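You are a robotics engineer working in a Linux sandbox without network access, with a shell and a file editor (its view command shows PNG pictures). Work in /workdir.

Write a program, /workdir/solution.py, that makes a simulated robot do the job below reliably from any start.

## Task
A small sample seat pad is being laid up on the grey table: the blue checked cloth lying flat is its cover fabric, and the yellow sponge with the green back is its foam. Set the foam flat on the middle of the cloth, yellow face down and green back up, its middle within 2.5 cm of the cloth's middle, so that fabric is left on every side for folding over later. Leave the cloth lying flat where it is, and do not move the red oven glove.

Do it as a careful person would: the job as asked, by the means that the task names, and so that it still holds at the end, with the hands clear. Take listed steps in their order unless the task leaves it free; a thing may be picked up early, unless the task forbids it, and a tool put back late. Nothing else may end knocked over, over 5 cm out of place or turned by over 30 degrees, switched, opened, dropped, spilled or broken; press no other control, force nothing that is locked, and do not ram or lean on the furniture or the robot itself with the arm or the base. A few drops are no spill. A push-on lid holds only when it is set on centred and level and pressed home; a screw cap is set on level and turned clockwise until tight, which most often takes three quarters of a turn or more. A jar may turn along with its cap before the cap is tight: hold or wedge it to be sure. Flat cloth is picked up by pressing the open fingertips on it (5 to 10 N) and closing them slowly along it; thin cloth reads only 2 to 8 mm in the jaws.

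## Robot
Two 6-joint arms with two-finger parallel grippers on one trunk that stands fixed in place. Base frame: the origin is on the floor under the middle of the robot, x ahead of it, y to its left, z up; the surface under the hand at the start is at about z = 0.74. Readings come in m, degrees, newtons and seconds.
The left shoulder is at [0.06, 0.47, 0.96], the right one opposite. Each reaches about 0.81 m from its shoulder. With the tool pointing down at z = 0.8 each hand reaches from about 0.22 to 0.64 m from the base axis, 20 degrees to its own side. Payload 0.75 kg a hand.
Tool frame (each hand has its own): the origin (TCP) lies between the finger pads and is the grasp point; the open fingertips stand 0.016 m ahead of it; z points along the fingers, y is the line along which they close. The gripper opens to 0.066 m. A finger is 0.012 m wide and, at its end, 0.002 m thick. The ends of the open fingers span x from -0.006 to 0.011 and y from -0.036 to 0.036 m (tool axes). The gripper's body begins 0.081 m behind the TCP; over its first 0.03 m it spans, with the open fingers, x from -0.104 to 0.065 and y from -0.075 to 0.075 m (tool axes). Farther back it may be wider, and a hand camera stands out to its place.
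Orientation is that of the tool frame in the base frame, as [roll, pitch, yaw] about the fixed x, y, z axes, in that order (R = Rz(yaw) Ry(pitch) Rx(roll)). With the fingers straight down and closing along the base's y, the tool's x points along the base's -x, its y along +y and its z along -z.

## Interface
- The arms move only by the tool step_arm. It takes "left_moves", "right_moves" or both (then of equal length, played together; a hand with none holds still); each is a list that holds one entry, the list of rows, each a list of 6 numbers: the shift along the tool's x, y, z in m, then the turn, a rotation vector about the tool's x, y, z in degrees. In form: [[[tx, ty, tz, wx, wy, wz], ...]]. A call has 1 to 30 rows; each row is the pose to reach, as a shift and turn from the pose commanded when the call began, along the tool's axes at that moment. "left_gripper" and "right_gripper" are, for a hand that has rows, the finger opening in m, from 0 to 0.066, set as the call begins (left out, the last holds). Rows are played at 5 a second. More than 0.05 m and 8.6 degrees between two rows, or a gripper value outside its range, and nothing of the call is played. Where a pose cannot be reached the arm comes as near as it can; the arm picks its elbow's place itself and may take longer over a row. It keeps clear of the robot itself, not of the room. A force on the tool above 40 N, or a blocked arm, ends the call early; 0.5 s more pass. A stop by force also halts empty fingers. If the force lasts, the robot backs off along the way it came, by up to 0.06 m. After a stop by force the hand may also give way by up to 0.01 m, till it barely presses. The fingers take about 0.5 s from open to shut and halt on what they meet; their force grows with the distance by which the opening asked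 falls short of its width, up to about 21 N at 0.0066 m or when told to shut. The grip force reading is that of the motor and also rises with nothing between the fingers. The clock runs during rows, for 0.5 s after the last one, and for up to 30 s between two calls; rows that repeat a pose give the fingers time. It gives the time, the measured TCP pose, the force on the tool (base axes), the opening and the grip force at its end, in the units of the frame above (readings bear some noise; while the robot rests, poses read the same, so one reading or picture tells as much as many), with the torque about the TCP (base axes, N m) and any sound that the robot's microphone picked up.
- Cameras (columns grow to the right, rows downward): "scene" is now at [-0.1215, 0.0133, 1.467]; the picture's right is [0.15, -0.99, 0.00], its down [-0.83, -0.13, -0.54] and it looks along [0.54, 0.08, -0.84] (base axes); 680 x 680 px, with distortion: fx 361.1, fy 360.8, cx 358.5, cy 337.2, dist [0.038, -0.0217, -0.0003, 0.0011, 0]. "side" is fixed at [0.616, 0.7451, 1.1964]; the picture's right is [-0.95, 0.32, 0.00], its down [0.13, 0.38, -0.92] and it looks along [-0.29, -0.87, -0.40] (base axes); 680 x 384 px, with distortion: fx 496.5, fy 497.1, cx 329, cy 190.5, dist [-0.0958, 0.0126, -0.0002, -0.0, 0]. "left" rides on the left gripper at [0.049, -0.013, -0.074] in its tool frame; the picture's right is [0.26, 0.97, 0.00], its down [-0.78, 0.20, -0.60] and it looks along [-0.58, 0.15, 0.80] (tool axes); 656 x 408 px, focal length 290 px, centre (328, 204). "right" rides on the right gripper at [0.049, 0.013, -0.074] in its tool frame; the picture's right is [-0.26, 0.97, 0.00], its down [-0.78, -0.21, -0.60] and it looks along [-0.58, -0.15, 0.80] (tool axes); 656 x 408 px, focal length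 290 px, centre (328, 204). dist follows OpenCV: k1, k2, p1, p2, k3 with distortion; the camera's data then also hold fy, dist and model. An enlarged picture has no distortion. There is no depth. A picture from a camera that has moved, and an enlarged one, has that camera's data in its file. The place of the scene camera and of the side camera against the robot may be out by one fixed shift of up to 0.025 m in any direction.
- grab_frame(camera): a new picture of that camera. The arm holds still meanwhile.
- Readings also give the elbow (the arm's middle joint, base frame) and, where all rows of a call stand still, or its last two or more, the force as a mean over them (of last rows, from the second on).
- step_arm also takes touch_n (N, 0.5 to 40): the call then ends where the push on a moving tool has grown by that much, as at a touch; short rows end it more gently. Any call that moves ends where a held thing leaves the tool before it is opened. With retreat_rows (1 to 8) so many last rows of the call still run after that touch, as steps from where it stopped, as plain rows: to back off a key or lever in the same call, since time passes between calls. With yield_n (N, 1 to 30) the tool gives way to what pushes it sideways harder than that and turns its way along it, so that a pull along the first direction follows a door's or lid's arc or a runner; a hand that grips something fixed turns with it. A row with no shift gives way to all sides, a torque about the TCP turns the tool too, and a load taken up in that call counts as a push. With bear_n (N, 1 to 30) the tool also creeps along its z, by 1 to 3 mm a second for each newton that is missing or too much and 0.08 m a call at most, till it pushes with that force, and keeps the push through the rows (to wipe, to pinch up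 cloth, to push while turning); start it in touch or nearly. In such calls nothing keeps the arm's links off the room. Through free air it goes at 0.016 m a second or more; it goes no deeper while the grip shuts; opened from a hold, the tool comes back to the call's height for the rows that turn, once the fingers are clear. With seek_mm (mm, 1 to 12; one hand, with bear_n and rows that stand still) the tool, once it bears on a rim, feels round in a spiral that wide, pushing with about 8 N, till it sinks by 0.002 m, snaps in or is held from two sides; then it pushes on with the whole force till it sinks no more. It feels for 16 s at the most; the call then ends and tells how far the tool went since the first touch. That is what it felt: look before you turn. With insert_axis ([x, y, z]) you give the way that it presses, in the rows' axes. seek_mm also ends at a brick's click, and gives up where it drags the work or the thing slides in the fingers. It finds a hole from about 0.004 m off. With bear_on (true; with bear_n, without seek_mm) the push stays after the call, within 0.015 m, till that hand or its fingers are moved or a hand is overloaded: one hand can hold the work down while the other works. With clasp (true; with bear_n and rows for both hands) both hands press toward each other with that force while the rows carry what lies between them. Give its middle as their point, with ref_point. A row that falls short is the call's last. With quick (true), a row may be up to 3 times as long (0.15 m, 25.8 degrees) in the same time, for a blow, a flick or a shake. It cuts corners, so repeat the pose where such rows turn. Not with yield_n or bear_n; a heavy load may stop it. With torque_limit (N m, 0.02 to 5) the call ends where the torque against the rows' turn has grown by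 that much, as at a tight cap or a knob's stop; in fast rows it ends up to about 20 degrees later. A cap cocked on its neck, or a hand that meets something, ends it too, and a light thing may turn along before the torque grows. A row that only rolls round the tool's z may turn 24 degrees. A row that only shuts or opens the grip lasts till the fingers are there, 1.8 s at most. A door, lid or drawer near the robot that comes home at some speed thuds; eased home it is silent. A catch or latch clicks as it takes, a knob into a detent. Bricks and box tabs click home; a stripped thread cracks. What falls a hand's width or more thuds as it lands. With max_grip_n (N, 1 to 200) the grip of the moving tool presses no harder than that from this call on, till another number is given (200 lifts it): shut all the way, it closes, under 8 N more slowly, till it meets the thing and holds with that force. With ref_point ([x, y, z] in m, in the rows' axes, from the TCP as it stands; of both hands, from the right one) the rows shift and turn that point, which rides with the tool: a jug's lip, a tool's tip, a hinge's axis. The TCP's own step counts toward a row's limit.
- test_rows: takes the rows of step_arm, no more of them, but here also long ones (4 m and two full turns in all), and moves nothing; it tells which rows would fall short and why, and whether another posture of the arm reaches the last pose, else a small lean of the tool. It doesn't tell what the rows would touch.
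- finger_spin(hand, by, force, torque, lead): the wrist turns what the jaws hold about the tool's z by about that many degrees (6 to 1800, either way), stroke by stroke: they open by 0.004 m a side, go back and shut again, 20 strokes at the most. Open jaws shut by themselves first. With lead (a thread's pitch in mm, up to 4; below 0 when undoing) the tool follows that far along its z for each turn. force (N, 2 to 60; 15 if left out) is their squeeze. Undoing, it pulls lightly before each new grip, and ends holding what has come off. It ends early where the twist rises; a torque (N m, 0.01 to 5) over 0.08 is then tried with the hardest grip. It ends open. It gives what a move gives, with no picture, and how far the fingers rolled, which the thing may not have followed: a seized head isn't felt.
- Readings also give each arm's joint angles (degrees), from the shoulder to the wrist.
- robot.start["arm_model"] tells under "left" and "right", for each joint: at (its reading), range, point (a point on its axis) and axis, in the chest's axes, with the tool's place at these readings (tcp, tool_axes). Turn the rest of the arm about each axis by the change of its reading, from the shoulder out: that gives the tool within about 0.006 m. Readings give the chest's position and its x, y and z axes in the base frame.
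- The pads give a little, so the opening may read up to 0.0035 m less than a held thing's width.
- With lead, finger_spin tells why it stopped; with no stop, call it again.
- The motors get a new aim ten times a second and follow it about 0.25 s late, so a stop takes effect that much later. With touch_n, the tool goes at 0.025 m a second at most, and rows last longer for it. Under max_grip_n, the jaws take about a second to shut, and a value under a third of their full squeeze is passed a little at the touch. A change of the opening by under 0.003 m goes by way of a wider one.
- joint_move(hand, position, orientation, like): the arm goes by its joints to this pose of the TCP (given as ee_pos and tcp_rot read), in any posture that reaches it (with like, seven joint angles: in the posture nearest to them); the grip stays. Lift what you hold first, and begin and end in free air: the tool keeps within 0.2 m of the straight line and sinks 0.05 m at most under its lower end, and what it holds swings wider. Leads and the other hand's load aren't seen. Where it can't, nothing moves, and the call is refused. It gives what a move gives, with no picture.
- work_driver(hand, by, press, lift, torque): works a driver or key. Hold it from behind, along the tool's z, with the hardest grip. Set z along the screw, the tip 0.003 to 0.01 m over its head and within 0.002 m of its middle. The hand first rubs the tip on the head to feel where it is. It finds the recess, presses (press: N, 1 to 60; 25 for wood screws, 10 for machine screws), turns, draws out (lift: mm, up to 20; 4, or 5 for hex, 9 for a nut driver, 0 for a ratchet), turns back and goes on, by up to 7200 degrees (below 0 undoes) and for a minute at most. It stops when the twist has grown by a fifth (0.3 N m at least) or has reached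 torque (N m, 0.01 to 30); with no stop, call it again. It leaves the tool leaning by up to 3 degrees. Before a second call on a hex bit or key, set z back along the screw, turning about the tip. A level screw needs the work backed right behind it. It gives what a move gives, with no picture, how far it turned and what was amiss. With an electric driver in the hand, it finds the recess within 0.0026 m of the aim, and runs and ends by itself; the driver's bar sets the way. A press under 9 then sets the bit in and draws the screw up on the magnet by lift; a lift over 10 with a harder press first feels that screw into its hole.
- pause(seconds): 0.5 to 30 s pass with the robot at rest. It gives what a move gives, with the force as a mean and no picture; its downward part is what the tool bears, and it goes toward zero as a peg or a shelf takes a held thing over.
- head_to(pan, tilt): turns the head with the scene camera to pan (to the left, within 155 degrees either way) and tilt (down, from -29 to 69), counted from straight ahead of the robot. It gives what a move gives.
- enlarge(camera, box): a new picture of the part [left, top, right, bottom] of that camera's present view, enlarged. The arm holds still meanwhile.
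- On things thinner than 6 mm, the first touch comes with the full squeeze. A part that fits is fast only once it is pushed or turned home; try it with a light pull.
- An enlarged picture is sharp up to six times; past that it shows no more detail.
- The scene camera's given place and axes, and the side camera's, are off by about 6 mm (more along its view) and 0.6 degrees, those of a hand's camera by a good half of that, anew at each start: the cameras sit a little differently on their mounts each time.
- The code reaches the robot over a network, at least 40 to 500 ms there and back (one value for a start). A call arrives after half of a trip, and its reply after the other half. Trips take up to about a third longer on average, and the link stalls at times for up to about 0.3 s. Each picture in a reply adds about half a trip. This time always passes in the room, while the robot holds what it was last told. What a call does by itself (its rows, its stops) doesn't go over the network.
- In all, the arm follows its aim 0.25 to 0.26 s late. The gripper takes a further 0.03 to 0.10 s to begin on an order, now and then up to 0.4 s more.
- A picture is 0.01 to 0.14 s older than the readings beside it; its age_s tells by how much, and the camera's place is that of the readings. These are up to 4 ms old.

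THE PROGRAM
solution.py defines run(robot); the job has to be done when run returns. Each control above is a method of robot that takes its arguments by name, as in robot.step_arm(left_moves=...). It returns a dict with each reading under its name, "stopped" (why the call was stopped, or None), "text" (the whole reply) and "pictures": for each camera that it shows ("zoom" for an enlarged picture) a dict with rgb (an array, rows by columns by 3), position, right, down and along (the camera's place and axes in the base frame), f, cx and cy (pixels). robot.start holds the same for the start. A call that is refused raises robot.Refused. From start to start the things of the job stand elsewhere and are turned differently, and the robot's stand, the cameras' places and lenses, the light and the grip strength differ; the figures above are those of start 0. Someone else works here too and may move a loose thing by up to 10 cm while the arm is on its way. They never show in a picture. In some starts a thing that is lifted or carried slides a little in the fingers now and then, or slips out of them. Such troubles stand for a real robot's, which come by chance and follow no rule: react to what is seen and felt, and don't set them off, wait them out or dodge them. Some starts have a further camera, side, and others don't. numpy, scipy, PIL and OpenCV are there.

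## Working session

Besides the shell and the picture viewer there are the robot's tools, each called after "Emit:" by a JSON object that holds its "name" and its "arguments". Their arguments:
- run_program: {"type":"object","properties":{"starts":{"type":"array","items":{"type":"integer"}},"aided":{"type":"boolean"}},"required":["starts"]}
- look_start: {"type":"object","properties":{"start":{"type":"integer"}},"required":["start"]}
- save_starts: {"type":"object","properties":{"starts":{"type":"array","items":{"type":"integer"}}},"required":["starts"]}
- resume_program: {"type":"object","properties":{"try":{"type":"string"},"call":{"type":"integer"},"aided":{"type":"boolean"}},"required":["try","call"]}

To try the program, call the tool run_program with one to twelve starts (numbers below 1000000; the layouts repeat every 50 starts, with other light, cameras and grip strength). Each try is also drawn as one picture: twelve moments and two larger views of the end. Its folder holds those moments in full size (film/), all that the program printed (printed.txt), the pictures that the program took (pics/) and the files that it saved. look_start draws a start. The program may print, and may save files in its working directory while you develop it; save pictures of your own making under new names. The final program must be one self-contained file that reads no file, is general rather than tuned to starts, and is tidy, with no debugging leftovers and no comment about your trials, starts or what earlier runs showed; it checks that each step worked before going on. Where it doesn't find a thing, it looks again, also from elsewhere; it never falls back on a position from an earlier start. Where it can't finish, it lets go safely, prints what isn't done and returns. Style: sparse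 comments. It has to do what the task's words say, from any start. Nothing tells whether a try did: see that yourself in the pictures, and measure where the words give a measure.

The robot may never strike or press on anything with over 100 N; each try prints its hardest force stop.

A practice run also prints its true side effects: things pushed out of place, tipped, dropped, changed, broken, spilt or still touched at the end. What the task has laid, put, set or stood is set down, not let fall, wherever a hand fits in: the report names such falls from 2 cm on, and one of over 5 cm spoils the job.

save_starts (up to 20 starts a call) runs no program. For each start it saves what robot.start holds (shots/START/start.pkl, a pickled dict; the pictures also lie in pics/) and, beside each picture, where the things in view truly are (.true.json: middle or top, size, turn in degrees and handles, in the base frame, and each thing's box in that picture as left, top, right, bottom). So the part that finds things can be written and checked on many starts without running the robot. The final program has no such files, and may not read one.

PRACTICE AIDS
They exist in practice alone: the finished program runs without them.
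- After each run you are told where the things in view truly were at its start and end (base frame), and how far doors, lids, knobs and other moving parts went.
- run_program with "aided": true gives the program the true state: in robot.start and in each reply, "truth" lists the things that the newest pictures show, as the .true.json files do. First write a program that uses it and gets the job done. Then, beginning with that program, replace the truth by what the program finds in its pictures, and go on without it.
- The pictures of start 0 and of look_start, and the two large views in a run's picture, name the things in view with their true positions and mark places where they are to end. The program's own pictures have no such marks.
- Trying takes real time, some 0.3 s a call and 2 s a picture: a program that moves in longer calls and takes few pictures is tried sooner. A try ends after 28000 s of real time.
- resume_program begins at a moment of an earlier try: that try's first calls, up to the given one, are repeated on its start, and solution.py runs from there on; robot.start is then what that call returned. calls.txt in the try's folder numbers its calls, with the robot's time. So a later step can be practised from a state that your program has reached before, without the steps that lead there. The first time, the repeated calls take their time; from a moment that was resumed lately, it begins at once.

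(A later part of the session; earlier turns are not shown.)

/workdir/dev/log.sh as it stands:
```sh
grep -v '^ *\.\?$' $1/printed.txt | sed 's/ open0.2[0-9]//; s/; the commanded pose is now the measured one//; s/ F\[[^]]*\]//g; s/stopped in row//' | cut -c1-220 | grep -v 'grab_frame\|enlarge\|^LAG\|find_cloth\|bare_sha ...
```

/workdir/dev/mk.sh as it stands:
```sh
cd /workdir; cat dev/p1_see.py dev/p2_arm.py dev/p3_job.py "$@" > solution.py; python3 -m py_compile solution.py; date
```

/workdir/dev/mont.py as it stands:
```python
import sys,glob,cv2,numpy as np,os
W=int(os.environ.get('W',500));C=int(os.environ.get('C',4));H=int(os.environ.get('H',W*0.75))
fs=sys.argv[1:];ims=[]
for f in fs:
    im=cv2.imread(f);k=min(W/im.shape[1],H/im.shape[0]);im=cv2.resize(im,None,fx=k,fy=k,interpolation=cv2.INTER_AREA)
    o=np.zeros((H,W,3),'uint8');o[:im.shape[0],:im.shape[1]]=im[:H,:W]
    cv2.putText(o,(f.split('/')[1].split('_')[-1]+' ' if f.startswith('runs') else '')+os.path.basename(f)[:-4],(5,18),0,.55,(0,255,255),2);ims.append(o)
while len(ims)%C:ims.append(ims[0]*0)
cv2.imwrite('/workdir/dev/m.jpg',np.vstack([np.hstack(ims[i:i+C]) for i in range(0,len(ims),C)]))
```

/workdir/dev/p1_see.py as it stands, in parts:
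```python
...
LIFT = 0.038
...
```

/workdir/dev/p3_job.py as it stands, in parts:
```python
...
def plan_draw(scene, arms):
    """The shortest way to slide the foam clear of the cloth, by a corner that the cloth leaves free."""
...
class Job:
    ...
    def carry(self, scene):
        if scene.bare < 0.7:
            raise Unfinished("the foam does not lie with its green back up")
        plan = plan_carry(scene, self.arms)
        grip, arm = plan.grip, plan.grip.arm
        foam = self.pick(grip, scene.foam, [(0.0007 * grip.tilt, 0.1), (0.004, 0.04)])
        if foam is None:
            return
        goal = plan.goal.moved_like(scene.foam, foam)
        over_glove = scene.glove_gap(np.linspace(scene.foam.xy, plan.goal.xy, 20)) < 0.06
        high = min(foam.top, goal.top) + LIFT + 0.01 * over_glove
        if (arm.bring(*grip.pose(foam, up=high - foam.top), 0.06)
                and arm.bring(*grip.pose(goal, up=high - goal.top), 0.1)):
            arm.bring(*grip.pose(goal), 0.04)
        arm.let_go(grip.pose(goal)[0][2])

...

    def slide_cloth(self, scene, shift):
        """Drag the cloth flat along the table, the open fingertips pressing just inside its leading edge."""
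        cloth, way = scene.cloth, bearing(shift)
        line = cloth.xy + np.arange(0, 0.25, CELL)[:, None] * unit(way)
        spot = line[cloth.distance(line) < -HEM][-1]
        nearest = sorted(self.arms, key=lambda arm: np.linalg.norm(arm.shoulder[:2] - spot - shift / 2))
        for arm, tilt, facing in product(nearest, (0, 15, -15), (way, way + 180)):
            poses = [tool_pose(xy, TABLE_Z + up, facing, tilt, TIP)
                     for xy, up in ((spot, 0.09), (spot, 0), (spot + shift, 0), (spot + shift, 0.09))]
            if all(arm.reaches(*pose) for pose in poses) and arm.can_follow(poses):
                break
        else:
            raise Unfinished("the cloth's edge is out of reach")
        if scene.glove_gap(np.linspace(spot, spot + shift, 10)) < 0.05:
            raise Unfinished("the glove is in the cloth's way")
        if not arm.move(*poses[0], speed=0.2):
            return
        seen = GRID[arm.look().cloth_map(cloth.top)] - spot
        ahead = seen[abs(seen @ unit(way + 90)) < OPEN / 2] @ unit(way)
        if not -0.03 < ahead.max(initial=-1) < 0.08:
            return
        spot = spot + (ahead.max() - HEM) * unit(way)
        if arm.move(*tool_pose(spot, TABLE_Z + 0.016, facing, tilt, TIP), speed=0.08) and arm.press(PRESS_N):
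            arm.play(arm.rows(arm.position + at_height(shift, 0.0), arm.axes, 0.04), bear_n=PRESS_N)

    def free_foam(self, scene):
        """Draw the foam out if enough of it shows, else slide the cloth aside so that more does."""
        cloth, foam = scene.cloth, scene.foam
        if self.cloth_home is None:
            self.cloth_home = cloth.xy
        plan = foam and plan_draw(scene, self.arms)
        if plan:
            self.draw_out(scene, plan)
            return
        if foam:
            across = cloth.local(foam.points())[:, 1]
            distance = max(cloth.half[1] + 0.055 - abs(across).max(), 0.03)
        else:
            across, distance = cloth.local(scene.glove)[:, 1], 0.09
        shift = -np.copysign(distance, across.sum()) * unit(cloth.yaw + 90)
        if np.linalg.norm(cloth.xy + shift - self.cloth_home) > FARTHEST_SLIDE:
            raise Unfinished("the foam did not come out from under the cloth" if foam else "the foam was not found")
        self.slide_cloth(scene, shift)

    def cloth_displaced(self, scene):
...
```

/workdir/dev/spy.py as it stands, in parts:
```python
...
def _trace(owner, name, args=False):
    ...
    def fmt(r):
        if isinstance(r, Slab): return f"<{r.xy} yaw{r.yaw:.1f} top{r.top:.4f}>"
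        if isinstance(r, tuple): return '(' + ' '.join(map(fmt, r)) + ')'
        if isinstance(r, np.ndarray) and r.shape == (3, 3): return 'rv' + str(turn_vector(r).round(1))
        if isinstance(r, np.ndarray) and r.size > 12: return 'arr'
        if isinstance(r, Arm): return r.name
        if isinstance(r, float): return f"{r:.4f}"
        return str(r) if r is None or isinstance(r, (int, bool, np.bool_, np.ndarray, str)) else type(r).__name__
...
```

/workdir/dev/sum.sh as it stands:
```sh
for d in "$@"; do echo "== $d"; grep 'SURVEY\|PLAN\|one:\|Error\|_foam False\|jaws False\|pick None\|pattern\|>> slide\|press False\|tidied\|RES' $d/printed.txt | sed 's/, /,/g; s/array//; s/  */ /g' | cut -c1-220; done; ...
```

Emit:
{"name": "run_program", "arguments": {"starts": [10,28,46,2,25,16,49,64,18], "aided": true}}

```text
start 10: the program ran to its end; ended at 121 s after 81 calls; force stops 0; side effects: none; picture: runs/016_start10/film.png
truly, at the start (base frame, m): sponge middle [0.404, -0.01, 0.756]; staff table top [0.43, -0.175, 0.74], turned 90.0 degrees; tea towel middle [0.371, -0.099, 0.749], its own corners [[0.538, -0.208, 0.741], [0.536, -0.204, 0.743], [0.53, -0.205, 0.744], [0.525, -0.205, 0.746]], 25% lying open; oven glove middle [0.568, 0.059, 0.754], turned 90.0 degrees
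truly, at the end (base frame, m): sponge middle [0.371, -0.089, 0.76]; staff table top [0.43, -0.175, 0.74], turned 90.0 degrees; tea towel middle [0.374, -0.101, 0.744], its own corners [[0.544, -0.206, 0.741], [0.542, -0.202, 0.743], [0.535, -0.204, 0.744], [0.531, -0.204, 0.746]], 25% lying open
                                                                                                                                                                                                                                                                                                                                                                                                                                                                                                                                                                                                                                                                                                                                                                                                                                                                                                                                                                                                                                                                                                                                                                                                                                                                                                                                                                                                                                                                                                                                                                                                                                                                                                                                                                                                                                                                                                                                                                                                                                                                                                                                                                                   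                                                                                                                                                                                                                                                                                                                                                                                                               .

start 28: the program ran to its end; ended at 87 s after 74 calls; force stops 0; side effects: none; picture: runs/016_start28/film.png
truly, at the start (base frame, m): sponge middle [0.446, 0.0, 0.756]; staff table top [0.48, -0.175, 0.74], turned 90.0 degrees; tea towel middle [0.421, -0.099, 0.749], its own corners [[0.588, -0.209, 0.741], [0.586, -0.204, 0.743], [0.58, -0.206, 0.744], [0.575, -0.206, 0.746]], 25% lying open; oven glove middle [0.618, 0.057, 0.754], turned 90.0 degrees
truly, at the end (base frame, m): sponge middle [0.422, -0.099, 0.76]; staff table top [0.48, -0.175, 0.74], turned 90.0 degrees; tea towel middle [0.417, -0.1, 0.743], its own corners [[0.575, -0.223, 0.741], [0.573, -0.22, 0.743], [0.567, -0.221, 0.744], [0.562, -0.22, 0.746]], 26% lying open
                                                                                                                                                                                                                                                                                                                                                                                                                                                                                                                                                                                                                                                                                                                                                                                                                                                                                                                                                                                                                                                                                                                                                                                                                                                 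                                                                                                                                                                                                                                                                                                                                                                                                                                                                                                                                                                                                                                                                                                                                                                                                                                                                                                                                                                                                                                                                                                                                                                                                                                                                                                                                                 .

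start 46: the program ran to its end; ended at 176 s after 136 calls; force stops 0; side effects: none; picture: runs/016_start46/film.png
truly, at the start (base frame, m): sponge middle [0.395, -0.017, 0.756]; staff table top [0.48, -0.175, 0.74], turned 90.0 degrees; tea towel middle [0.419, -0.099, 0.751], its own corners [[0.585, -0.206, 0.741], [0.583, -0.201, 0.743], [0.577, -0.203, 0.744], [0.572, -0.203, 0.746]], 24% lying open; oven glove middle [0.618, 0.007, 0.754], turned 90.0 degrees
truly, at the end (base frame, m): sponge middle [0.417, -0.111, 0.767]; staff table top [0.48, -0.175, 0.74], turned 90.0 degrees; tea towel middle [0.409, -0.133, 0.744], its own corners [[0.537, -0.286, 0.741], [0.536, -0.282, 0.743], [0.529, -0.282, 0.744], [0.525, -0.281, 0.746]], 26% lying open
                                                                                                                                                                                                                                                                                                                                                                                                                                                                                                                                                                                                                                                                                                                                                                                                                                                                                                                                                                                                                                                                                                                                                                                                                                                                                                                                                                                                                                                                                                                                                                                                                                                        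                                                                                                                                                                                                                                                                                                                                                                                                                                                                                                                                                                                                                                                                                                                                                                                                                                                                                                                                          .

start 2: the program ran to its end; ended at 172 s after 156 calls; force stops 0; side effects: none; picture: runs/016_start2/film.png
truly, at the start (base frame, m): sponge middle [0.298, 0.003, 0.756]; staff table top [0.48, -0.125, 0.74], turned 90.0 degrees; tea towel middle [0.418, -0.051, 0.751], its own corners [[0.585, -0.161, 0.741], [0.583, -0.156, 0.743], [0.577, -0.158, 0.744], [0.572, -0.158, 0.746]], 25% lying open; oven glove middle [0.618, 0.064, 0.754], turned 90.0 degrees
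truly, at the end (base frame, m): sponge middle [0.29, -0.052, 0.756]; staff table top [0.48, -0.125, 0.74], turned 90.0 degrees; tea towel middle [0.407, -0.095, 0.749], its own corners [[0.579, -0.191, 0.741], [0.577, -0.188, 0.743], [0.571, -0.19, 0.744], [0.566, -0.189, 0.746]], 24% lying open
                                                                                                                                                                                                                                                                                                                                                                                                                                                                                                                                                                                                                                                                                                                                                                                                                                                                                                                                                                                                                                                                                                                                                                                                                                                                                                                                                                                                                                                                                                                                                                                                                                                                                                                                                                                                                                                                                                                                                                                                                                                                                                                                                                                    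                                                                                                                                                                                                                                                                                                                                                                                                              .

start 25: the program ran to its end; ended at 108 s after 98 calls; force stops 0; side effects: none; picture: runs/016_start25/film.png
truly, at the start (base frame, m): staff table top [0.428, 0.18, 0.74], turned 135.0 degrees; tea towel middle [0.332, 0.192, 0.752], its own corners [[0.526, 0.23, 0.741], [0.521, 0.232, 0.743], [0.517, 0.226, 0.744], [0.514, 0.223, 0.746]], 25% lying open; oven glove middle [0.356, 0.448, 0.754], turned 135.0 degrees
truly, at the end (base frame, m): sponge middle [0.334, 0.19, 0.76]; staff table top [0.428, 0.18, 0.74], turned 135.0 degrees; oven glove middle [0.356, 0.448, 0.754], turned 135.0 degrees; tea towel middle [0.339, 0.186, 0.743], its own corners [[0.536, 0.229, 0.741], [0.531, 0.231, 0.743], [0.528, 0.225, 0.744], [0.524, 0.222, 0.746]], 26% lying open
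                                                                                                                                                                                                                                                                                                                                                                                                                                                                                                                                                                                                                                                                                                                                                                                                                                                                                                                                                                                                                                                                                                                                                                                                                                                                                                                                                                                                                                                                                                                                                                                                                                                                                                                                                                                                                                                                                                                                                                                                                                                                                                                                                                                                                                                                                                                                                                                                                                                                                                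                                                                                                  .

start 16: the program ran to its end; ended at 52 s after 55 calls; force stops 0; side effects: none; picture: runs/016_start16/film.png
truly, at the start (base frame, m): sponge middle [0.361, 0.159, 0.758]; staff table top [0.53, -0.075, 0.74], turned 90.0 degrees; tea towel middle [0.47, -0.001, 0.743], its own corners [[0.637, -0.115, 0.741], [0.635, -0.111, 0.743], [0.628, -0.112, 0.744], [0.624, -0.112, 0.746]], 26% lying open; oven glove middle [0.668, 0.249, 0.754], turned 90.0 degrees
truly, at the end (base frame, m): sponge middle [0.358, 0.181, 0.759]; staff table top [0.53, -0.075, 0.74], turned 90.0 degrees; oven glove middle [0.668, 0.249, 0.754], turned 90.0 degrees
                                                                                                                                                                                                                                                                                                                                                                                                                                                                                                                                                                                                                                                                                                                                                                                                                                                                                                                                                                                                                                                                                                                                                                                                                                                                                                                                                                                                                                                                                                                                                                                                                                                                     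                                                                                                                                                                                                                                                                                                                                                                                                                                                                                                                                                                                                                                                                                                                                                                                                                                                                                                                             .

start 49: the program ran to its end; ended at 51 s after 55 calls; force stops 0; side effects: none; picture: runs/016_start49/film.png
truly, at the start (base frame, m): sponge middle [0.332, -0.008, 0.758]; staff table top [0.48, -0.225, 0.74], turned 90.0 degrees; tea towel middle [0.417, -0.148, 0.746], its own corners [[0.583, -0.263, 0.741], [0.581, -0.259, 0.743], [0.575, -0.259, 0.744], [0.57, -0.258, 0.746]], 26% lying open; oven glove middle [0.56, 0.129, 0.754], turned 90.0 degrees
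truly, at the end (base frame, m): sponge middle [0.336, 0.014, 0.761]; staff table top [0.48, -0.225, 0.74], turned 90.0 degrees; tea towel middle [0.419, -0.126, 0.745], its own corners [[0.586, -0.238, 0.741], [0.584, -0.234, 0.743], [0.578, -0.234, 0.744], [0.573, -0.233, 0.746]], 25% lying open; oven glove middle [0.56, 0.129, 0.754], turned 90.0 degrees
                                                                                                                                                                                                                                                                                                                                                                                                                                                                                                                                                                                                                                                                                                                                                                                                                                                                                                                                                                                                                                                                                                                                                                                                                                                                                                                                                                                                                                                                                                                                                                                                                                                                                                                                                                                                                                                                                                                                                                                                                                                                                                                      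                                                                                                                                                                                                                                                                                                                                                                                                                                                                            .

start 64: the program ran to its end; ended at 26 s after 30 calls; force stops 0; side effects: none; picture: runs/016_start64/film.png
truly, at the start (base frame, m): sponge middle [0.314, 0.132, 0.76]; staff table top [0.53, -0.075, 0.74], turned 90.0 degrees; tea towel middle [0.466, 0.001, 0.748], its own corners [[0.633, -0.106, 0.741], [0.631, -0.102, 0.746], [0.625, -0.105, 0.751], [0.62, -0.105, 0.752]], 26% lying open; oven glove middle [0.668, 0.088, 0.754], turned 90.0 degrees
truly, at the end (base frame, m): sponge middle [0.32, 0.137, 0.757]; staff table top [0.53, -0.075, 0.74], turned 90.0 degrees
                                                                                                                                                                                                                                                                                                                                                                                                                                                                                                                                                                                                                                                                                                                                                                                                                                                                                                                                                                                                                                                                                                                                                                                                                                                                                                                                                            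                                                                                                                                                                                                                                                                                                                                                                                                                                                                                                                                                                                                                                                                                                                                                                                                                                                                                                                                                                                                                                                                                                                                                                                                                                      .

start 18: the program ran to its end; ended at 75 s after 75 calls; force stops 0; side effects: none; picture: runs/016_start18/film.png
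truly, at the start (base frame, m): staff table top [0.48, -0.175, 0.74], turned 90.0 degrees; tea towel middle [0.416, -0.103, 0.753], its own corners [[0.58, -0.214, 0.741], [0.578, -0.209, 0.743], [0.572, -0.211, 0.745], [0.567, -0.211, 0.747]], 24% lying open; oven glove middle [0.618, -0.003, 0.754], turned 90.0 degrees
truly, at the end (base frame, m): staff table top [0.48, -0.175, 0.74], turned 90.0 degrees; tea towel middle [0.411, -0.108, 0.751], its own corners [[0.581, -0.194, 0.746], [0.579, -0.188, 0.752], [0.576, -0.189, 0.755], [0.572, -0.187, 0.756]], 23% lying open
                                                                                                                                                                                                                                                                                                                                                                                                                                                                                                                                                                                                                                                                                                                                                                                                                                                                                                                                                                                                                                                                                                                                                                                                                                                                                                                                                                                                                                                                                                                                                                                                                                                                                                                                                                                                                                                                                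                                                                                                                                                                                                                                                                                                                                                                                                                                                                                                                                                                                                                                                                                                                  .
```

```bash
cd /workdir; sh dev/sum.sh runs/016_*
```

```text
== runs/016_start10
SURVEY cloth [ 0.353 -0.1122] -0.6 [165. 113.] rel [32.7 83.4] bare 0.23 true [33. 89. 7.] | S[0.404,-0.01,0.756] yaw90 top0.772 C[0.371,-0.099,0.749] top0.781 open0.25
PLAN plan_draw None cpu 0.0
>> slide_cloth (Job Scene [-0.0003 -0.0362])
SURVEY cloth [ 0.3519 -0.1377] 1.1 [165. 115.] rel [27.7 93.3] bare 0.36 true [ 26. 100. 8.] | S[0.398,-0.026,0.756] yaw98 top0.772 C[0.372,-0.126,0.748] top0.785 open0.25
PLAN plan_draw None cpu 0.0
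>> slide_cloth (Job Scene [ 0.0006 -0.03 ])
SURVEY cloth [ 0.3518 -0.1602] 1.6 [165. 115.] rel [ 34.4 102.6] bare 0.47 true [ 31. 109. 8.] | S[0.405,-0.039,0.756] yaw86 top0.772 C[0.374,-0.148,0.748] top0.787 open0.24
PLAN plan_draw ('left',131,15,([0.3836,0.0374]),0,7) cpu 0.0
 = pattern_match float32
SURVEY cloth [ 0.3522 -0.16 ] 1.6 [165. 115.] rel [ 32.6 194.5] bare 1.0 true [ 29. 202. 12.] | S[0.403,0.054,0.756] yaw84 top0.772 C[0.374,-0.148,0.744] top0.767 open0.24
PLAN plan_carry ('right',-142,0,([ 0.3522,-0.16 ]),9,47) cpu 0.0
SURVEY cloth [ 0.3534 -0.1615] 2.3 [165. 114.] rel [-6.6 9.6] bare 1.0 true [-3. 10. 17.] | S[0.369,-0.138,0.76] yaw96 top0.776 C[0.372,-0.148,0.743] top0.768 open0.25
>> slide_cloth (Job Scene [-0.0004 0.0493])
SURVEY cloth [ 0.3556 -0.1145] 1.4 [165. 113.] rel [-6.8 7.6] bare 1.0 true [-3. 12. 16.] | S[0.371,-0.089,0.76] yaw95 top0.776 C[0.374,-0.101,0.744] top0.772 open0.25
Done: the foam lies on the middle of the cloth.
== runs/016_start16
SURVEY cloth [0.4529 0.0008] 0.0 [162. 113.] rel [-108.1 153.2] bare 0.99 true [-109. 160. 15.] | S[0.361,0.159,0.758] yaw91 top0.776 C[0.47,-0.001,0.743] top0.756 open0.26
RES pull(0,0.03,0) 32.1 | S[0.377,0.177,0.783] yaw91 top0.803 C[0.476,0.016,0.744] top0.769 open0.26
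RES pull(-0.01,0.06,0) 31.6 | S[0.378,0.165,0.811] yaw89 top0.834 C[0.476,0.016,0.747] top0.793 open0.25
RES pull(0,0.05,-25) 30.6 | S[0.381,0.176,0.78] yaw89 top0.804 C[0.476,0.018,0.745] top0.779 open0.26
RES pull(0.015,0.05,-25) 31.3 | S[0.38,0.185,0.78] yaw94 top0.801 C[0.476,0.019,0.745] top0.774 open0.26
RES pull(0,0.02,25) 30.5 | S[0.378,0.173,0.789] yaw93 top0.822 C[0.476,0.019,0.744] top0.765 open0.26
RES pull(0.015,0.03,25) 31.4 | S[0.371,0.174,0.805] yaw89 top0.837 C[0.474,0.021,0.746] top0.78 open0.26
RES pull(0.03,0.01,0) 31.5 | S[0.376,0.195,0.767] yaw91 top0.785 C[0.475,0.022,0.744] top0.759 open0.26
RES pull(0.05,0.01,0) 31.9 | S[0.373,0.213,0.766] yaw89 top0.785 C[0.469,0.035,0.744] top0.764 open0.25
RES end | S[0.358,0.181,0.759] yaw87 top0.777 C[0.466,0.027,0.743] top0.758 open0.26
== runs/016_start18
SURVEY cloth [ 0.4139 -0.097 ] 2.3 [161. 114.] rel None bare 0.0 true False C[0.416,-0.103,0.753] top0.789 open0.24
>> slide_cloth (Job Scene [ 0.0037 -0.0899])
SURVEY cloth [ 0.4233 -0.1702] 7.2 [148. 115.] rel None bare 0.0 true False C[0.419,-0.178,0.751] top0.783 open0.23
>> slide_cloth (Job Scene [ 0.0113 -0.0893])
SURVEY cloth [ 0.431 -0.2515] 11.0 [152. 116.] rel None bare 0.0 true False C[0.433,-0.258,0.751] top0.782 open0.23
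Not done: the foam was not found.
SURVEY cloth [ 0.4314 -0.2513] 10.9 [152. 116.] rel None bare 0.0 true False C[0.433,-0.258,0.751] top0.782 open0.23
>> slide_cloth (Job Scene [-0.0174 0.1543])
== runs/016_start2
SURVEY cloth [ 0.4071 -0.0401] -1.0 [160. 112.] rel [-124.6 51. ] bare 0.0 true [-120. 54. 5.] | S[0.298,0.003,0.756] yaw90 top0.772 C[0.418,-0.051,0.751] top0.785 open0.25
PLAN plan_draw None cpu 0.0
>> slide_cloth (Job Scene [-0.0012 -0.0703])
SURVEY cloth [ 0.3974 -0.0908] 8.2 [156. 113.] rel [-123.7 45. ] bare 0.0 true [-121. 49. 7.] | S[0.29,-0.053,0.756] yaw94 top0.772 C[0.411,-0.102,0.749] top0.785 open0.25
PLAN plan_draw ('left',139,0,([0.2545,0.0878]),0,12) cpu 0.0
 = sees_foam_in_jaws False
 = pick None
SURVEY cloth [ 0.3972 -0.0909] 8.2 [156. 113.] rel [-123.5 44.8] bare 0.0 true [-121. 49. 7.] | S[0.29,-0.053,0.756] yaw94 top0.772 C[0.411,-0.102,0.749] top0.784 open0.25
PLAN plan_draw ('left',139,0,([0.2545,0.0875]),0,12) cpu 0.0
 = sees_foam_in_jaws False
 = pick None
SURVEY cloth [ 0.3971 -0.0909] 8.2 [156. 113.] rel [-123.4 44.8] bare 0.0 true [-121. 49. 7.] | S[0.29,-0.053,0.756] yaw94 top0.772 C[0.411,-0.102,0.749] top0.784 open0.25
PLAN plan_draw ('left',139,0,([0.2545,0.0876]),0,12) cpu 0.1
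 = sees_foam_in_jaws False
 = pick None
SURVEY cloth [ 0.3971 -0.0908] 8.2 [156. 113.] rel [-123.4 44.9] bare 0.0 true [-121. 49. 7.] | S[0.29,-0.053,0.756] yaw94 top0.772 C[0.411,-0.102,0.749] top0.785 open0.25
PLAN plan_draw ('left',139,0,([0.2545,0.0877]),0,12) cpu 0.0
 = sees_foam_in_jaws False
 = pick None
SURVEY cloth [ 0.3972 -0.0909] 8.2 [156. 113.] rel [-123.5 45.5] bare 0.0 true [-121. 49. 7.] | S[0.29,-0.053,0.756] yaw94 top0.772 C[0.411,-0.102,0.749] top0.785 open0.25
PLAN plan_draw ('left',139,0,([0.2545,0.0883]),0,12) cpu 0.0
 = sees_foam_in_jaws False
 = pick None
SURVEY cloth [ 0.3972 -0.0908] 8.2 [156. 113.] rel [-123.5 45. ] bare 0.0 true [-121. 49. 7.] | S[0.29,-0.053,0.756] yaw94 top0.772 C[0.411,-0.102,0.749] top0.785 open0.25
PLAN plan_draw ('left',139,0,([0.2545,0.0878]),0,12) cpu 0.0
 = sees_foam_in_jaws False
 = pick None
SURVEY cloth [ 0.3972 -0.0908] 8.2 [156. 113.] rel [-123.6 45.9] bare 0.0 true [-121. 49. 7.] | S[0.29,-0.053,0.756] yaw94 top0.772 C[0.411,-0.102,0.749] top0.785 open0.25
PLAN plan_draw ('left',139,0,([0.2544,0.0887]),0,12) cpu 0.0
 = sees_foam_in_jaws False
 = pick None
SURVEY cloth [ 0.3973 -0.0908] 8.1 [156. 113.] rel [-123.6 46.6] bare 0.0 true [-121. 49. 7.] | S[0.29,-0.053,0.756] yaw94 top0.772 C[0.411,-0.102,0.749] top0.785 open0.25
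PLAN plan_draw ('left',139,0,([0.2554,0.0846]),0,12) cpu 0.0
 = pattern_match float32
Not done: the foam is caught in the cloth.
SURVEY cloth [ 0.388 -0.0841] 5.5 [159. 112.] rel [-113.4 39.6] bare 0.02 true [-114. 42. 7.] | S[0.291,-0.053,0.756] yaw90 top0.772 C[0.405,-0.095,0.749] top0.793 open0.24
>> slide_cloth (Job Scene [0.0192 0.044 ])
== runs/016_start25
SURVEY cloth [0.3359 0.1778] 45.8 [160. 110.] rel None bare 0.0 true False C[0.332,0.192,0.752] top0.779 open0.25
>> slide_cloth (Job Scene [ 0.0645 -0.0628])
SURVEY cloth [0.3971 0.1092] 48.7 [155. 116.] rel [-112.9 97.9] bare 0.87 true [-108. 95. 11.] | S[0.289,0.217,0.756] yaw142 top0.772 C[0.397,0.122,0.745] top0.782 open0.25
PLAN plan_draw ('left',-175,0,([0.2504,0.2369]),0,-6) cpu 0.0
 = pattern_match float32
SURVEY cloth [0.3969 0.1096] 48.4 [155. 116.] rel [-134.8 121.1] bare 0.99 true [-138. 125. 12.] | S[0.259,0.248,0.756] yaw137 top0.772 C[0.397,0.123,0.744] top0.772 open0.25
PLAN plan_carry ('left',92,0,([0.3969,0.1096]),1,50) cpu 0.0
SURVEY cloth [0.3982 0.1073] 48.9 [159. 115.] rel [-6.7 2.5] bare 1.0 true [-4. 4. 17.] | S[0.393,0.124,0.76] yaw140 top0.776 C[0.397,0.12,0.743] top0.767 open0.25
>> slide_cloth (Job Scene [-0.0623 0.0705])
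SURVEY cloth [0.3462 0.1688] 48.0 [161. 114.] rel [-6. -1.6] bare 0.99 true [-4. 4. 17.] | S[0.339,0.187,0.76] yaw139 top0.776 C[0.343,0.183,0.743] top0.756 open0.26
>> slide_cloth (Job Scene [-0.0103 0.009 ])
SURVEY cloth [0.3421 0.172 ] 47.4 [161. 114.] rel [-6.2 -1.5] bare 0.99 true [-5. 4. 17.] | S[0.334,0.19,0.76] yaw139 top0.776 C[0.339,0.186,0.743] top0.756 open0.26
Done: the foam lies on the middle of the cloth.
== runs/016_start28
SURVEY cloth [ 0.4168 -0.0784] -0.8 [162. 113.] rel [22.4 92.4] bare 0.33 true [25. 99. 7.] | S[0.446,0.0,0.756] yaw90 top0.772 C[0.421,-0.099,0.749] top0.781 open0.25
PLAN plan_draw None cpu 0.0
>> slide_cloth (Job Scene [-0.0004 -0.03 ])
SURVEY cloth [ 0.4186 -0.0981] 0.1 [161. 114.] rel [ 22.3 106.1] bare 0.5 true [ 26. 114. 9.] | S[0.448,-0.006,0.757] yaw88 top0.773 C[0.422,-0.12,0.748] top0.783 open0.25
PLAN plan_draw ('left',132,15,([0.4407,0.098 ]),0,3) cpu 0.0
 = pattern_match float32
SURVEY cloth [ 0.4182 -0.0985] 0.1 [161. 114.] rel [ 22.8 195.8] bare 1.0 true [ 25. 202. 12.] | S[0.447,0.083,0.756] yaw86 top0.772 C[0.422,-0.119,0.744] top0.767 open0.25
PLAN plan_carry ('right',-140,30,([ 0.4182,-0.0985]),-85,118) cpu 0.0
SURVEY cloth [ 0.4185 -0.0989] -0.1 [162. 114.] rel [ 1.4 -5.7] bare 1.0 true [ 5. -2. 21.] | S[0.427,-0.121,0.765] yaw178 top0.787 C[0.422,-0.119,0.744] top0.767 open0.25
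>> slide_cloth (Job Scene [-0.0017 0.0205])
SURVEY cloth [ 0.4122 -0.08 ] -4.4 [164. 113.] rel [ 0.6 -0.8] bare 1.0 true [ 5. 1. 17.] | S[0.422,-0.099,0.76] yaw173 top0.776 C[0.417,-0.1,0.743] top0.768 open0.26
Done: the foam lies on the middle of the cloth.
== runs/016_start46
SURVEY cloth [ 0.4169 -0.0963] -0.3 [163. 112.] rel [-31.1 75.7] bare 0.13 true [-24. 82. 5.] | S[0.395,-0.017,0.756] yaw90 top0.772 C[0.419,-0.099,0.751] top0.785 open0.24
PLAN plan_draw None cpu 0.0
>> slide_cloth (Job Scene [-0.0002 -0.0439])
SURVEY cloth [ 0.4196 -0.1296] 0.2 [159. 115.] rel [-31.2 84.9] bare 0.28 true [-23. 92. 7.] | S[0.398,-0.041,0.756] yaw94 top0.772 C[0.421,-0.133,0.749] top0.785 open0.24
PLAN plan_draw None cpu 0.0
>> slide_cloth (Job Scene [ 0.0001 -0.0348])
SURVEY cloth [ 0.4238 -0.1562] 0.4 [159. 116.] rel [-32.8 94. ] bare 0.4 true [-24. 102. 8.] | S[0.401,-0.059,0.756] yaw98 top0.772 C[0.425,-0.161,0.748] top0.785 open0.24
PLAN plan_draw None cpu 0.0
>> slide_cloth (Job Scene [ 0.0002 -0.03 ])
SURVEY cloth [ 0.427 -0.1814] 0.7 [158. 115.] rel [-43. 110.3] bare 0.59 true [-36. 118. 8.] | S[0.393,-0.068,0.756] yaw113 top0.772 C[0.429,-0.186,0.748] top0.788 open0.24
PLAN plan_draw ('left',68,15,([0.3827,0.0238]),0,1) cpu 0.0
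 = pattern_match float32
SURVEY cloth [ 0.4267 -0.1817] 0.7 [159. 116.] rel [-43.8 203.6] bare 1.0 true [-37. 210. 11.] | S[0.393,0.025,0.756] yaw114 top0.772 C[0.43,-0.185,0.745] top0.774 open0.24
PLAN plan_carry ('right',-110,0,([ 0.4267,-0.1817]),-24,57) cpu 0.0
 = holds_foam False
SURVEY cloth [ 0.4305 -0.1783] 0.9 [154. 114.] rel None bare 0.0 true [ 7. 22. 31.] | S[0.444,-0.162,0.776] yaw102 top0.803 C[0.437,-0.184,0.745] top0.777 open0.24
>> slide_cloth (Job Scene [ 0.0013 -0.09 ])
SURVEY cloth [ 0.4285 -0.2542] 9.0 [153. 117.] rel None bare 0.0 true [ 1. 19. 31.] | S[0.44,-0.243,0.776] yaw108 top0.804 C[0.439,-0.262,0.745] top0.779 open0.25
Not done: the foam was not found.
SURVEY cloth [ 0.4286 -0.2542] 9.0 [153. 117.] rel None bare 0.0 true [ 1. 19. 31.] | S[0.44,-0.243,0.776] yaw108 top0.804 C[0.439,-0.262,0.745] top0.779 open0.25
>> slide_cloth (Job Scene [-0.0116 0.1578])
== runs/016_start49
SURVEY cloth [ 0.3952 -0.1334] 0.0 [160. 113.] rel [-81.8 132.6] bare 0.82 true [-85. 140. 12.] | S[0.332,-0.008,0.758] yaw90 top0.776 C[0.417,-0.148,0.746] top0.777 open0.26
RES pull(0,0.03,0) 31.7 | S[0.344,0.002,0.773] yaw93 top0.799 C[0.424,-0.137,0.747] top0.788 open0.25
RES pull(-0.01,0.06,0) 32.1 | S[0.345,-0.012,0.805] yaw92 top0.833 C[0.424,-0.138,0.751] top0.811 open0.24
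RES pull(0,0.05,-25) 31.3 | S[0.344,0.001,0.772] yaw92 top0.793 C[0.424,-0.136,0.748] top0.792 open0.25
RES pull(0.015,0.05,-25) 32.2 | S[0.342,0.014,0.763] yaw90 top0.786 C[0.424,-0.134,0.746] top0.779 open0.26
RES pull(0,0.02,25) 31.4 | S[0.353,-0.006,0.791] yaw89 top0.827 C[0.425,-0.135,0.747] top0.796 open0.25
RES pull(0.015,0.03,25) 31.5 | S[0.346,0.007,0.794] yaw91 top0.832 C[0.425,-0.134,0.747] top0.796 open0.25
RES pull(0.03,0.01,0) 31.6 | S[0.342,0.022,0.76] yaw93 top0.782 C[0.423,-0.13,0.745] top0.773 open0.26
RES pull(0.05,0.01,0) 32.6 | S[0.342,0.035,0.761] yaw91 top0.785 C[0.422,-0.123,0.746] top0.772 open0.25
RES end | S[0.336,0.014,0.761] yaw86 top0.783 C[0.419,-0.126,0.745] top0.777 open0.25
== runs/016_start64
SURVEY cloth [ 0.4741 -0.0098] -0.1 [166. 113.] rel [-154.7 125.1] bare 0.78 true [-152. 131. 12.] | S[0.314,0.132,0.76] yaw92 top0.781 C[0.466,0.001,0.748] top0.79 open0.26
PLAN plan_draw ('left',135,0,([0.3195,0.1853]),0,-3) cpu 0.0
 = pattern_match float32
Not done: the foam is caught in the cloth.
SURVEY cloth [ 0.4671 -0.0018] -4.0 [167. 112.] rel [-143.5 121. ] bare 0.78 true [-141. 126. 9.] | S[0.32,0.137,0.757] yaw90 top0.774 C[0.461,0.011,0.748] top0.791 open0.25
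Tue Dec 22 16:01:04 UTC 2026
```

```bash
cd /workdir; W=320 H=320 C=6 python3 dev/mont.py $(ls runs/016_start46/pics/*zoom.png) $(ls runs/016_start2/pics/*zoom.png | sed -n '1~2p')
```

```text
(no output)
```

View /workdir/dev/m.jpg

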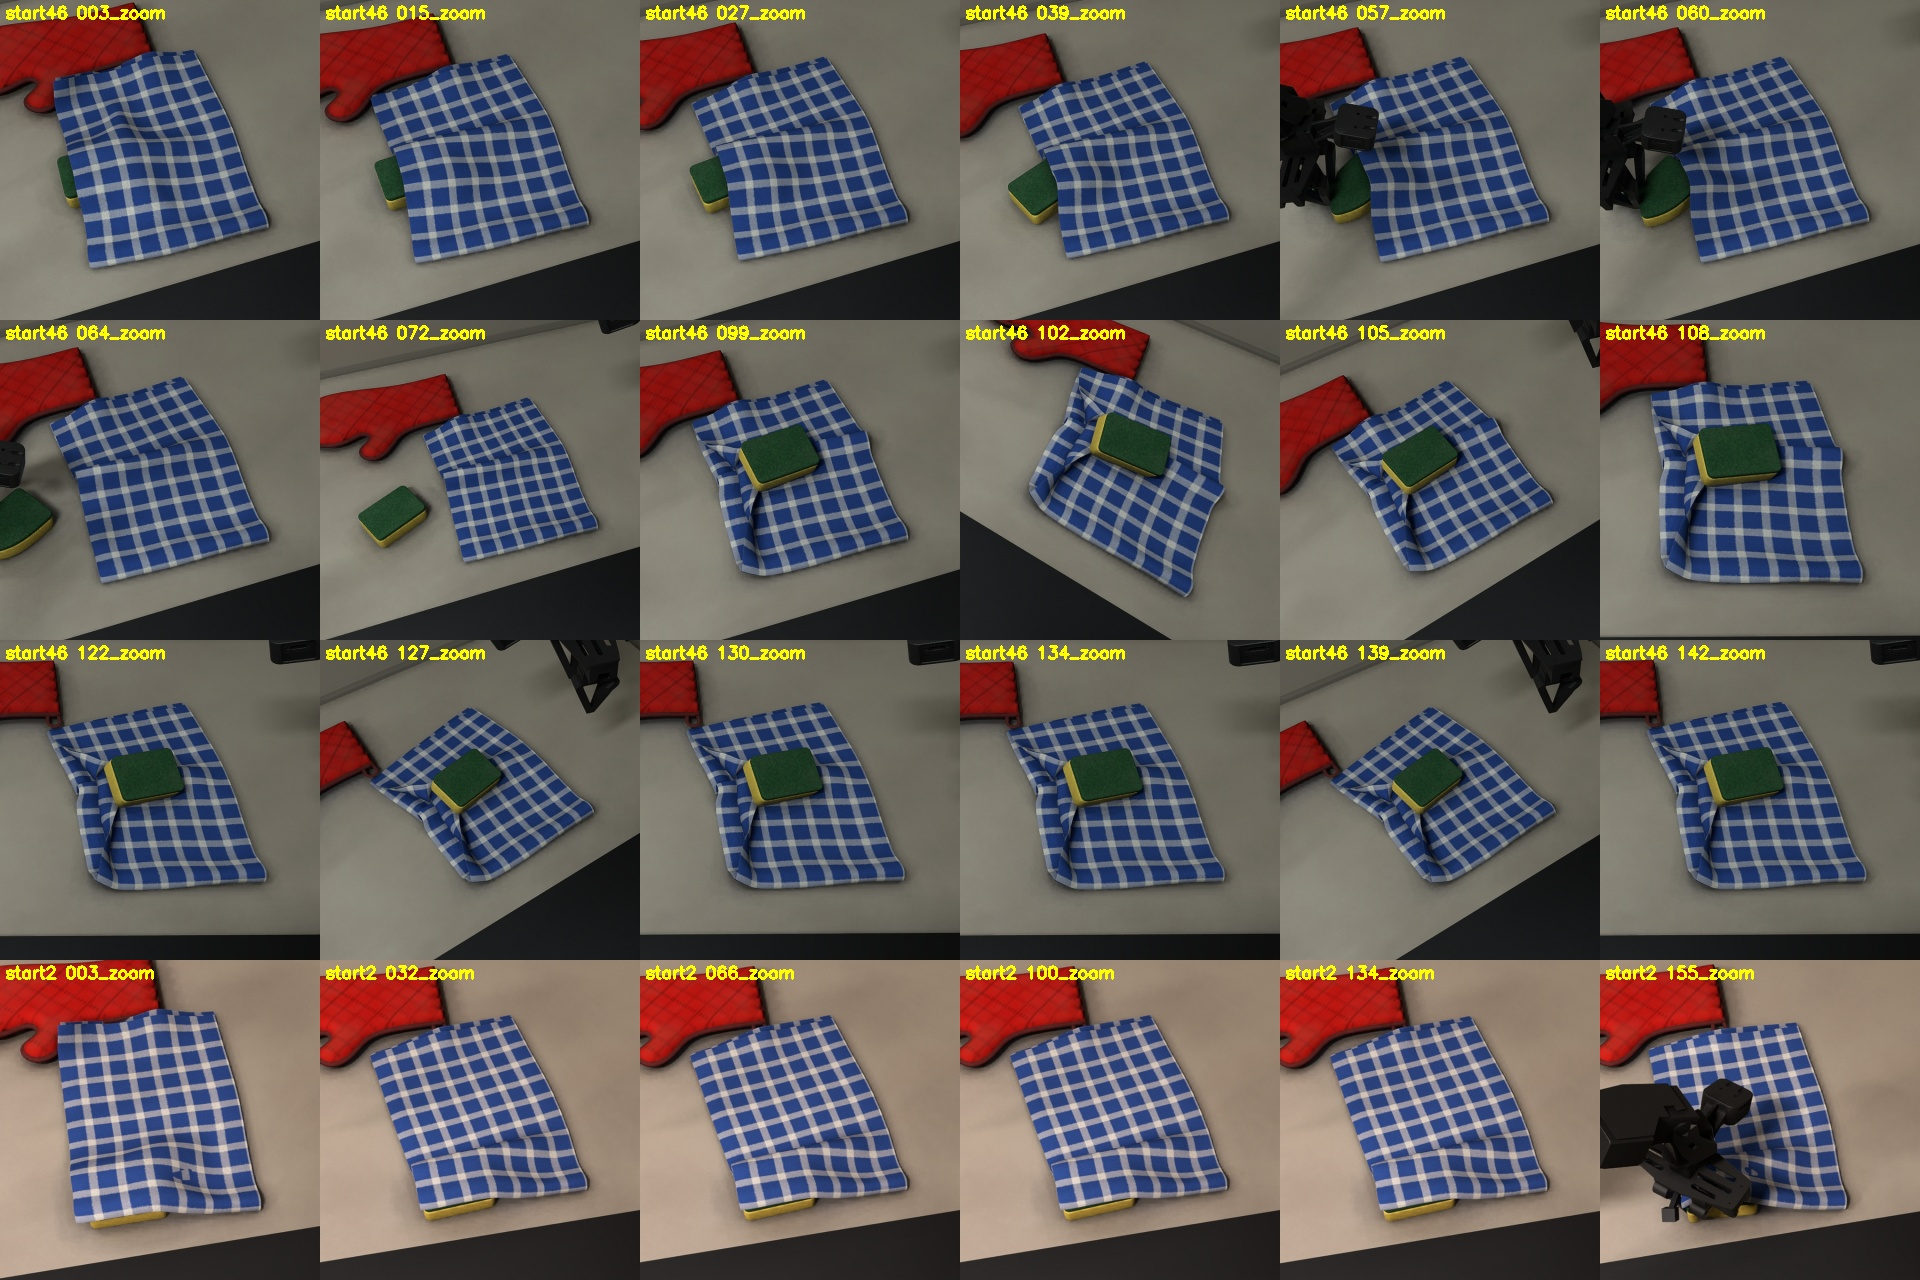

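```bash
cd /workdir; sh dev/log.sh runs/016_start46 | sed -n '1,28p' | cut -c1-190; sh dev/log.sh runs/016_start46 | grep -A32 'PLAN plan_carry' | cut -c1-190; python3 - <<'E'
s=open('/workdir/dev/p3_job.py').read()
s=s.replace("def slide_cloth(self, scene, shift):","def slide_cloth(self, scene, shift, speed=0.04):")
s=s.replace("arm.axes, 0.04), bear_n","arm.axes, speed), bear_n")
s=s.replace('''        self.slide_cloth(scene, shift)
''','''        # A brisk pull leaves the light foam behind.
        self.slide_cloth(scene, shift, speed=0.24)
''')
s=s.replace("plan = foam and plan_draw(scene, self.arms)","plan = scene.bare > 0.25 and plan_draw(scene, self.arms)")
s=s.replace('''        high = min(foam.top, goal.top) + LIFT + 0.01 * over_glove
''','''        high = min(foam.top, goal.top) + LIFT + (0.01 * over_glove if self.cloth_home is None else 0.02)
''')
open('/workdir/dev/p3_job.py','w').write(s)
s=open('/workdir/dev/spy.py').read()
s=s.replace("isinstance(r, float)","isinstance(r, (float, np.floating))")
open('/workdir/dev/spy.py','w').write(s)
E
cat > dev/quiet.py <<'E'
_run2 = run
def run(robot):
    _run2(robot); print(' ' * 2600 + '.')
E
sh dev/mk.sh dev/spy.py dev/spy2.py dev/quiet.py
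```

```text
  #1 t3.0 l n12 p[0.3265,0.379,0.9808] r[-179.6,0.8,110.2] w0.0659 g0.0 r n12 p[0.3298,-0.3788,0.9795] r[179.9,0.4,-110.3] w0.0661 g0.0 | S[0.395,-0.017,0.756] yaw90 top0.772 C[0.419,-0.099,
SURVEY cloth [ 0.4169 -0.0963] -0.3 [163. 112.] rel [-31.1  75.7] bare 0.13 true [-24.  82.   5.]  | S[0.395, -0.017, 0.756] yaw90 top0.772 C[0.419, -0.099, 0.751] top0.785
PLAN plan_draw None cpu 0.0
>> slide_cloth (Job Scene [-0.0002 -0.0439])
  #4 test_rows every row is in reach | S[0.395,-0.017,0.756] yaw90 top0.772 C[0.419,-0.099,0.751] top0.785 
  #5 t7.2 r n8 p[0.4181,-0.1799,0.8428] r[-180.0,-0.8,-90.0] w0.0661 g0.1 | S[0.395,-0.017,0.756] yaw90 top0.772 C[0.419,-0.099,0.751] top0.785 
     move err mm [ 1.6 -1.6 -3.2]
  = camera_shift [0.0009 0.0016 0.0008]
  #7 t9.5 r n6 p[0.4123,-0.1864,0.7713] r[179.7,0.0,-90.2] w0.0661 g0.0 | S[0.395,-0.017,0.756] yaw90 top0.772 C[0.419,-0.099,0.751] top0.785 
     move err mm [-4.2  0.5 -0.7]
  #8 t12.5 r n12 p[0.414,-0.1857,0.7599] r[-179.9,0.4,-90.1] w0.0657 g0.2 | S[0.395,-0.017,0.756] yaw90 top0.772 C[0.419,-0.099,0.751] top0.785 
  = press True
  #9 t14.6 r n7 p[0.4204,-0.2158,0.7598] r[-178.1,2.4,-90.3] w0.0659 g0.1 | S[0.398,-0.042,0.758] yaw93 top0.776 C[0.423,-0.124,0.75] top0.786 
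  = slide_cloth None
  #10 t16.3 r n5 p[0.417,-0.2267,0.8368] r[179.7,0.4,-90.2] w0.0659 g0.1 | S[0.398,-0.041,0.756] yaw94 top0.772 C[0.421,-0.133,0.749] top0.785 
     move err mm [ -3.4 -10.9 -23.2]
  #11 t18.4 r n7 p[0.3286,-0.3803,0.9828] r[-179.8,0.6,-109.8] w0.0659 g0.1 | S[0.398,-0.041,0.756] yaw94 top0.772 C[0.421,-0.133,0.749] top0.785 
SURVEY cloth [ 0.4196 -0.1296] 0.2 [159. 115.] rel [-31.2  84.9] bare 0.28 true [-23.  92.   7.]  | S[0.398, -0.041, 0.756] yaw94 top0.772 C[0.421, -0.133, 0.749] top0.785
PLAN plan_draw None cpu 0.0
>> slide_cloth (Job Scene [ 0.0001 -0.0348])
  #14 test_rows every row is in reach | S[0.398,-0.041,0.756] yaw94 top0.772 C[0.421,-0.133,0.749] top0.785 
  #15 t22.1 r n7 p[0.4194,-0.2162,0.842] r[179.6,-0.8,-90.1] w0.0659 g0.1 | S[0.398,-0.041,0.756] yaw94 top0.772 C[0.421,-0.133,0.749] top0.785 
     move err mm [-0.5 -2.6 -4. ]
  #17 t24.3 r n6 p[0.4198,-0.2234,0.7728] r[179.6,0.1,-89.7] w0.0659 g0.1 | S[0.398,-0.041,0.756] yaw94 top0.772 C[0.421,-0.133,0.749] top0.785 
     move err mm [-0.1  1.7  0.8]
  #18 t27.4 r n12 p[0.4218,-0.2224,0.7601] r[-179.8,0.5,-89.8] w0.0656 g0.0 | S[0.398,-0.041,0.756] yaw94 top0.772 C[0.422,-0.133,0.749] top0.784 
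  = press True
  #19 t29.3 r n6 p[0.4277,-0.2448,0.76] r[-177.9,2.3,-90.0] w0.0662 g0.1 | S[0.403,-0.057,0.756] yaw93 top0.772 C[0.427,-0.153,0.749] top0.785 
PLAN plan_carry ('right', -110, 0, array([ 0.4267, -0.1817]), -24, 57) cpu 0.0
>> pick (Job Grip <[0.3829 0.0219] yaw115.1 top0.7720> list)
  #64 t83.1 r n11 p[0.383,-0.0182,0.8535] r[179.7,-1.0,-109.6] w0.0662 g0.1 | S[0.393,0.025,0.756] yaw114 top0.772 C[0.43,-0.185,0.745] top0.774 
     move err mm [  1.3  -5.  -12.5]
  = fit_foam (<[0.398  0.0241] yaw110.3 top0.7683> rv[2.9 2.  0. ])
  #66 t85.2 r n5 p[0.393,-0.0089,0.8034] r[-178.1,-1.1,-114.8] w0.0662 g0.1 | S[0.393,0.025,0.756] yaw114 top0.772 C[0.43,-0.185,0.745] top0.774 
     move err mm [0.9 5.5 1.1]
  = fit_foam (<[0.3959 0.024 ] yaw110.2 top0.7690> rv[2.3 2.8 0. ])
  #68 t87.6 r n6 p[0.391,-0.0113,0.7611] r[-177.9,-1.3,-114.9] w0.0662 g0.0 | S[0.393,0.025,0.756] yaw114 top0.772 C[0.43,-0.185,0.745] top0.774 
     move err mm [-0.6 -0.5 -1.9]
  = sees_foam_in_jaws True
  #70 t90.2 r n3 p[0.3898,-0.0123,0.7569] r[-177.5,-1.5,-114.9] w0.021 g6.1 | S[0.39,0.024,0.756] yaw119 top0.773 C[0.43,-0.185,0.745] top0.774  3 (right hand): the held thing left the tool
  #71 t91.3 r n3 p[0.3899,-0.0123,0.7571] r[-177.5,-1.5,-114.9] w0.021 g5.9 | S[0.391,0.024,0.756] yaw118 top0.773 C[0.43,-0.185,0.745] top0.774  3 (right hand): the held thing left the tool
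  = sees_foam_in_jaws True
  = holds_foam True
  = pick <[0.3959 0.024 ] yaw110.2 top0.7690>
  #73 t93.7 r n5 p[0.39,-0.0108,0.7977] r[-177.7,-1.1,-114.7] w0.0163 g4.6 | S[0.393,0.03,0.783] yaw117 top0.814 C[0.43,-0.185,0.745] top0.774 
     move err mm [-1.6  0.  -3.3]
  = sees_foam_in_jaws True
  = holds_foam True
  #75 t97.8 r n12 p[0.4209,-0.2098,0.802] r[-177.7,0.4,-139.3] w0.0183 g3.1 | S[0.439,-0.172,0.788] yaw96 top0.817 C[0.43,-0.187,0.745] top0.774 
     move err mm [-0.5 -0.3  1. ]
  = sees_foam_in_jaws True
  = holds_foam True
  #77 t99.4 r n6 p[0.42,-0.2103,0.8015] r[-177.9,0.3,-139.3] w0.0191 g3.7 | S[0.439,-0.173,0.788] yaw95 top0.816 C[0.43,-0.187,0.745] top0.775  2 (right hand): the held thing left the tool
     move err mm [-1.4 -0.8 32.5]
  = sees_foam_in_jaws True
  = holds_foam True
  #79 t102.3 r n6 p[0.4223,-0.2091,0.7675] r[-177.2,0.0,-139.3] w0.0186 g0.3 | S[0.447,-0.162,0.774] yaw101 top0.8 C[0.437,-0.184,0.745] top0.775  6 (right hand): the held thing left the too
     move err mm [ 0.9  0.4 -1.5]
  = holds_foam False
  #80 t104.0 r n3 p[0.4226,-0.2095,0.7676] r[-177.0,-0.1,-139.3] w0.0661 g0.0 | S[0.443,-0.162,0.776] yaw102 top0.803 C[0.437,-0.184,0.745] top0.777 
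  #81 t105.6 r n5 p[0.4135,-0.2159,0.815] r[-177.0,-0.2,-139.2] w0.0661 g0.1 | S[0.444,-0.162,0.776] yaw102 top0.803 C[0.437,-0.184,0.745] top0.777 
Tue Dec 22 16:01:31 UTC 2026
```

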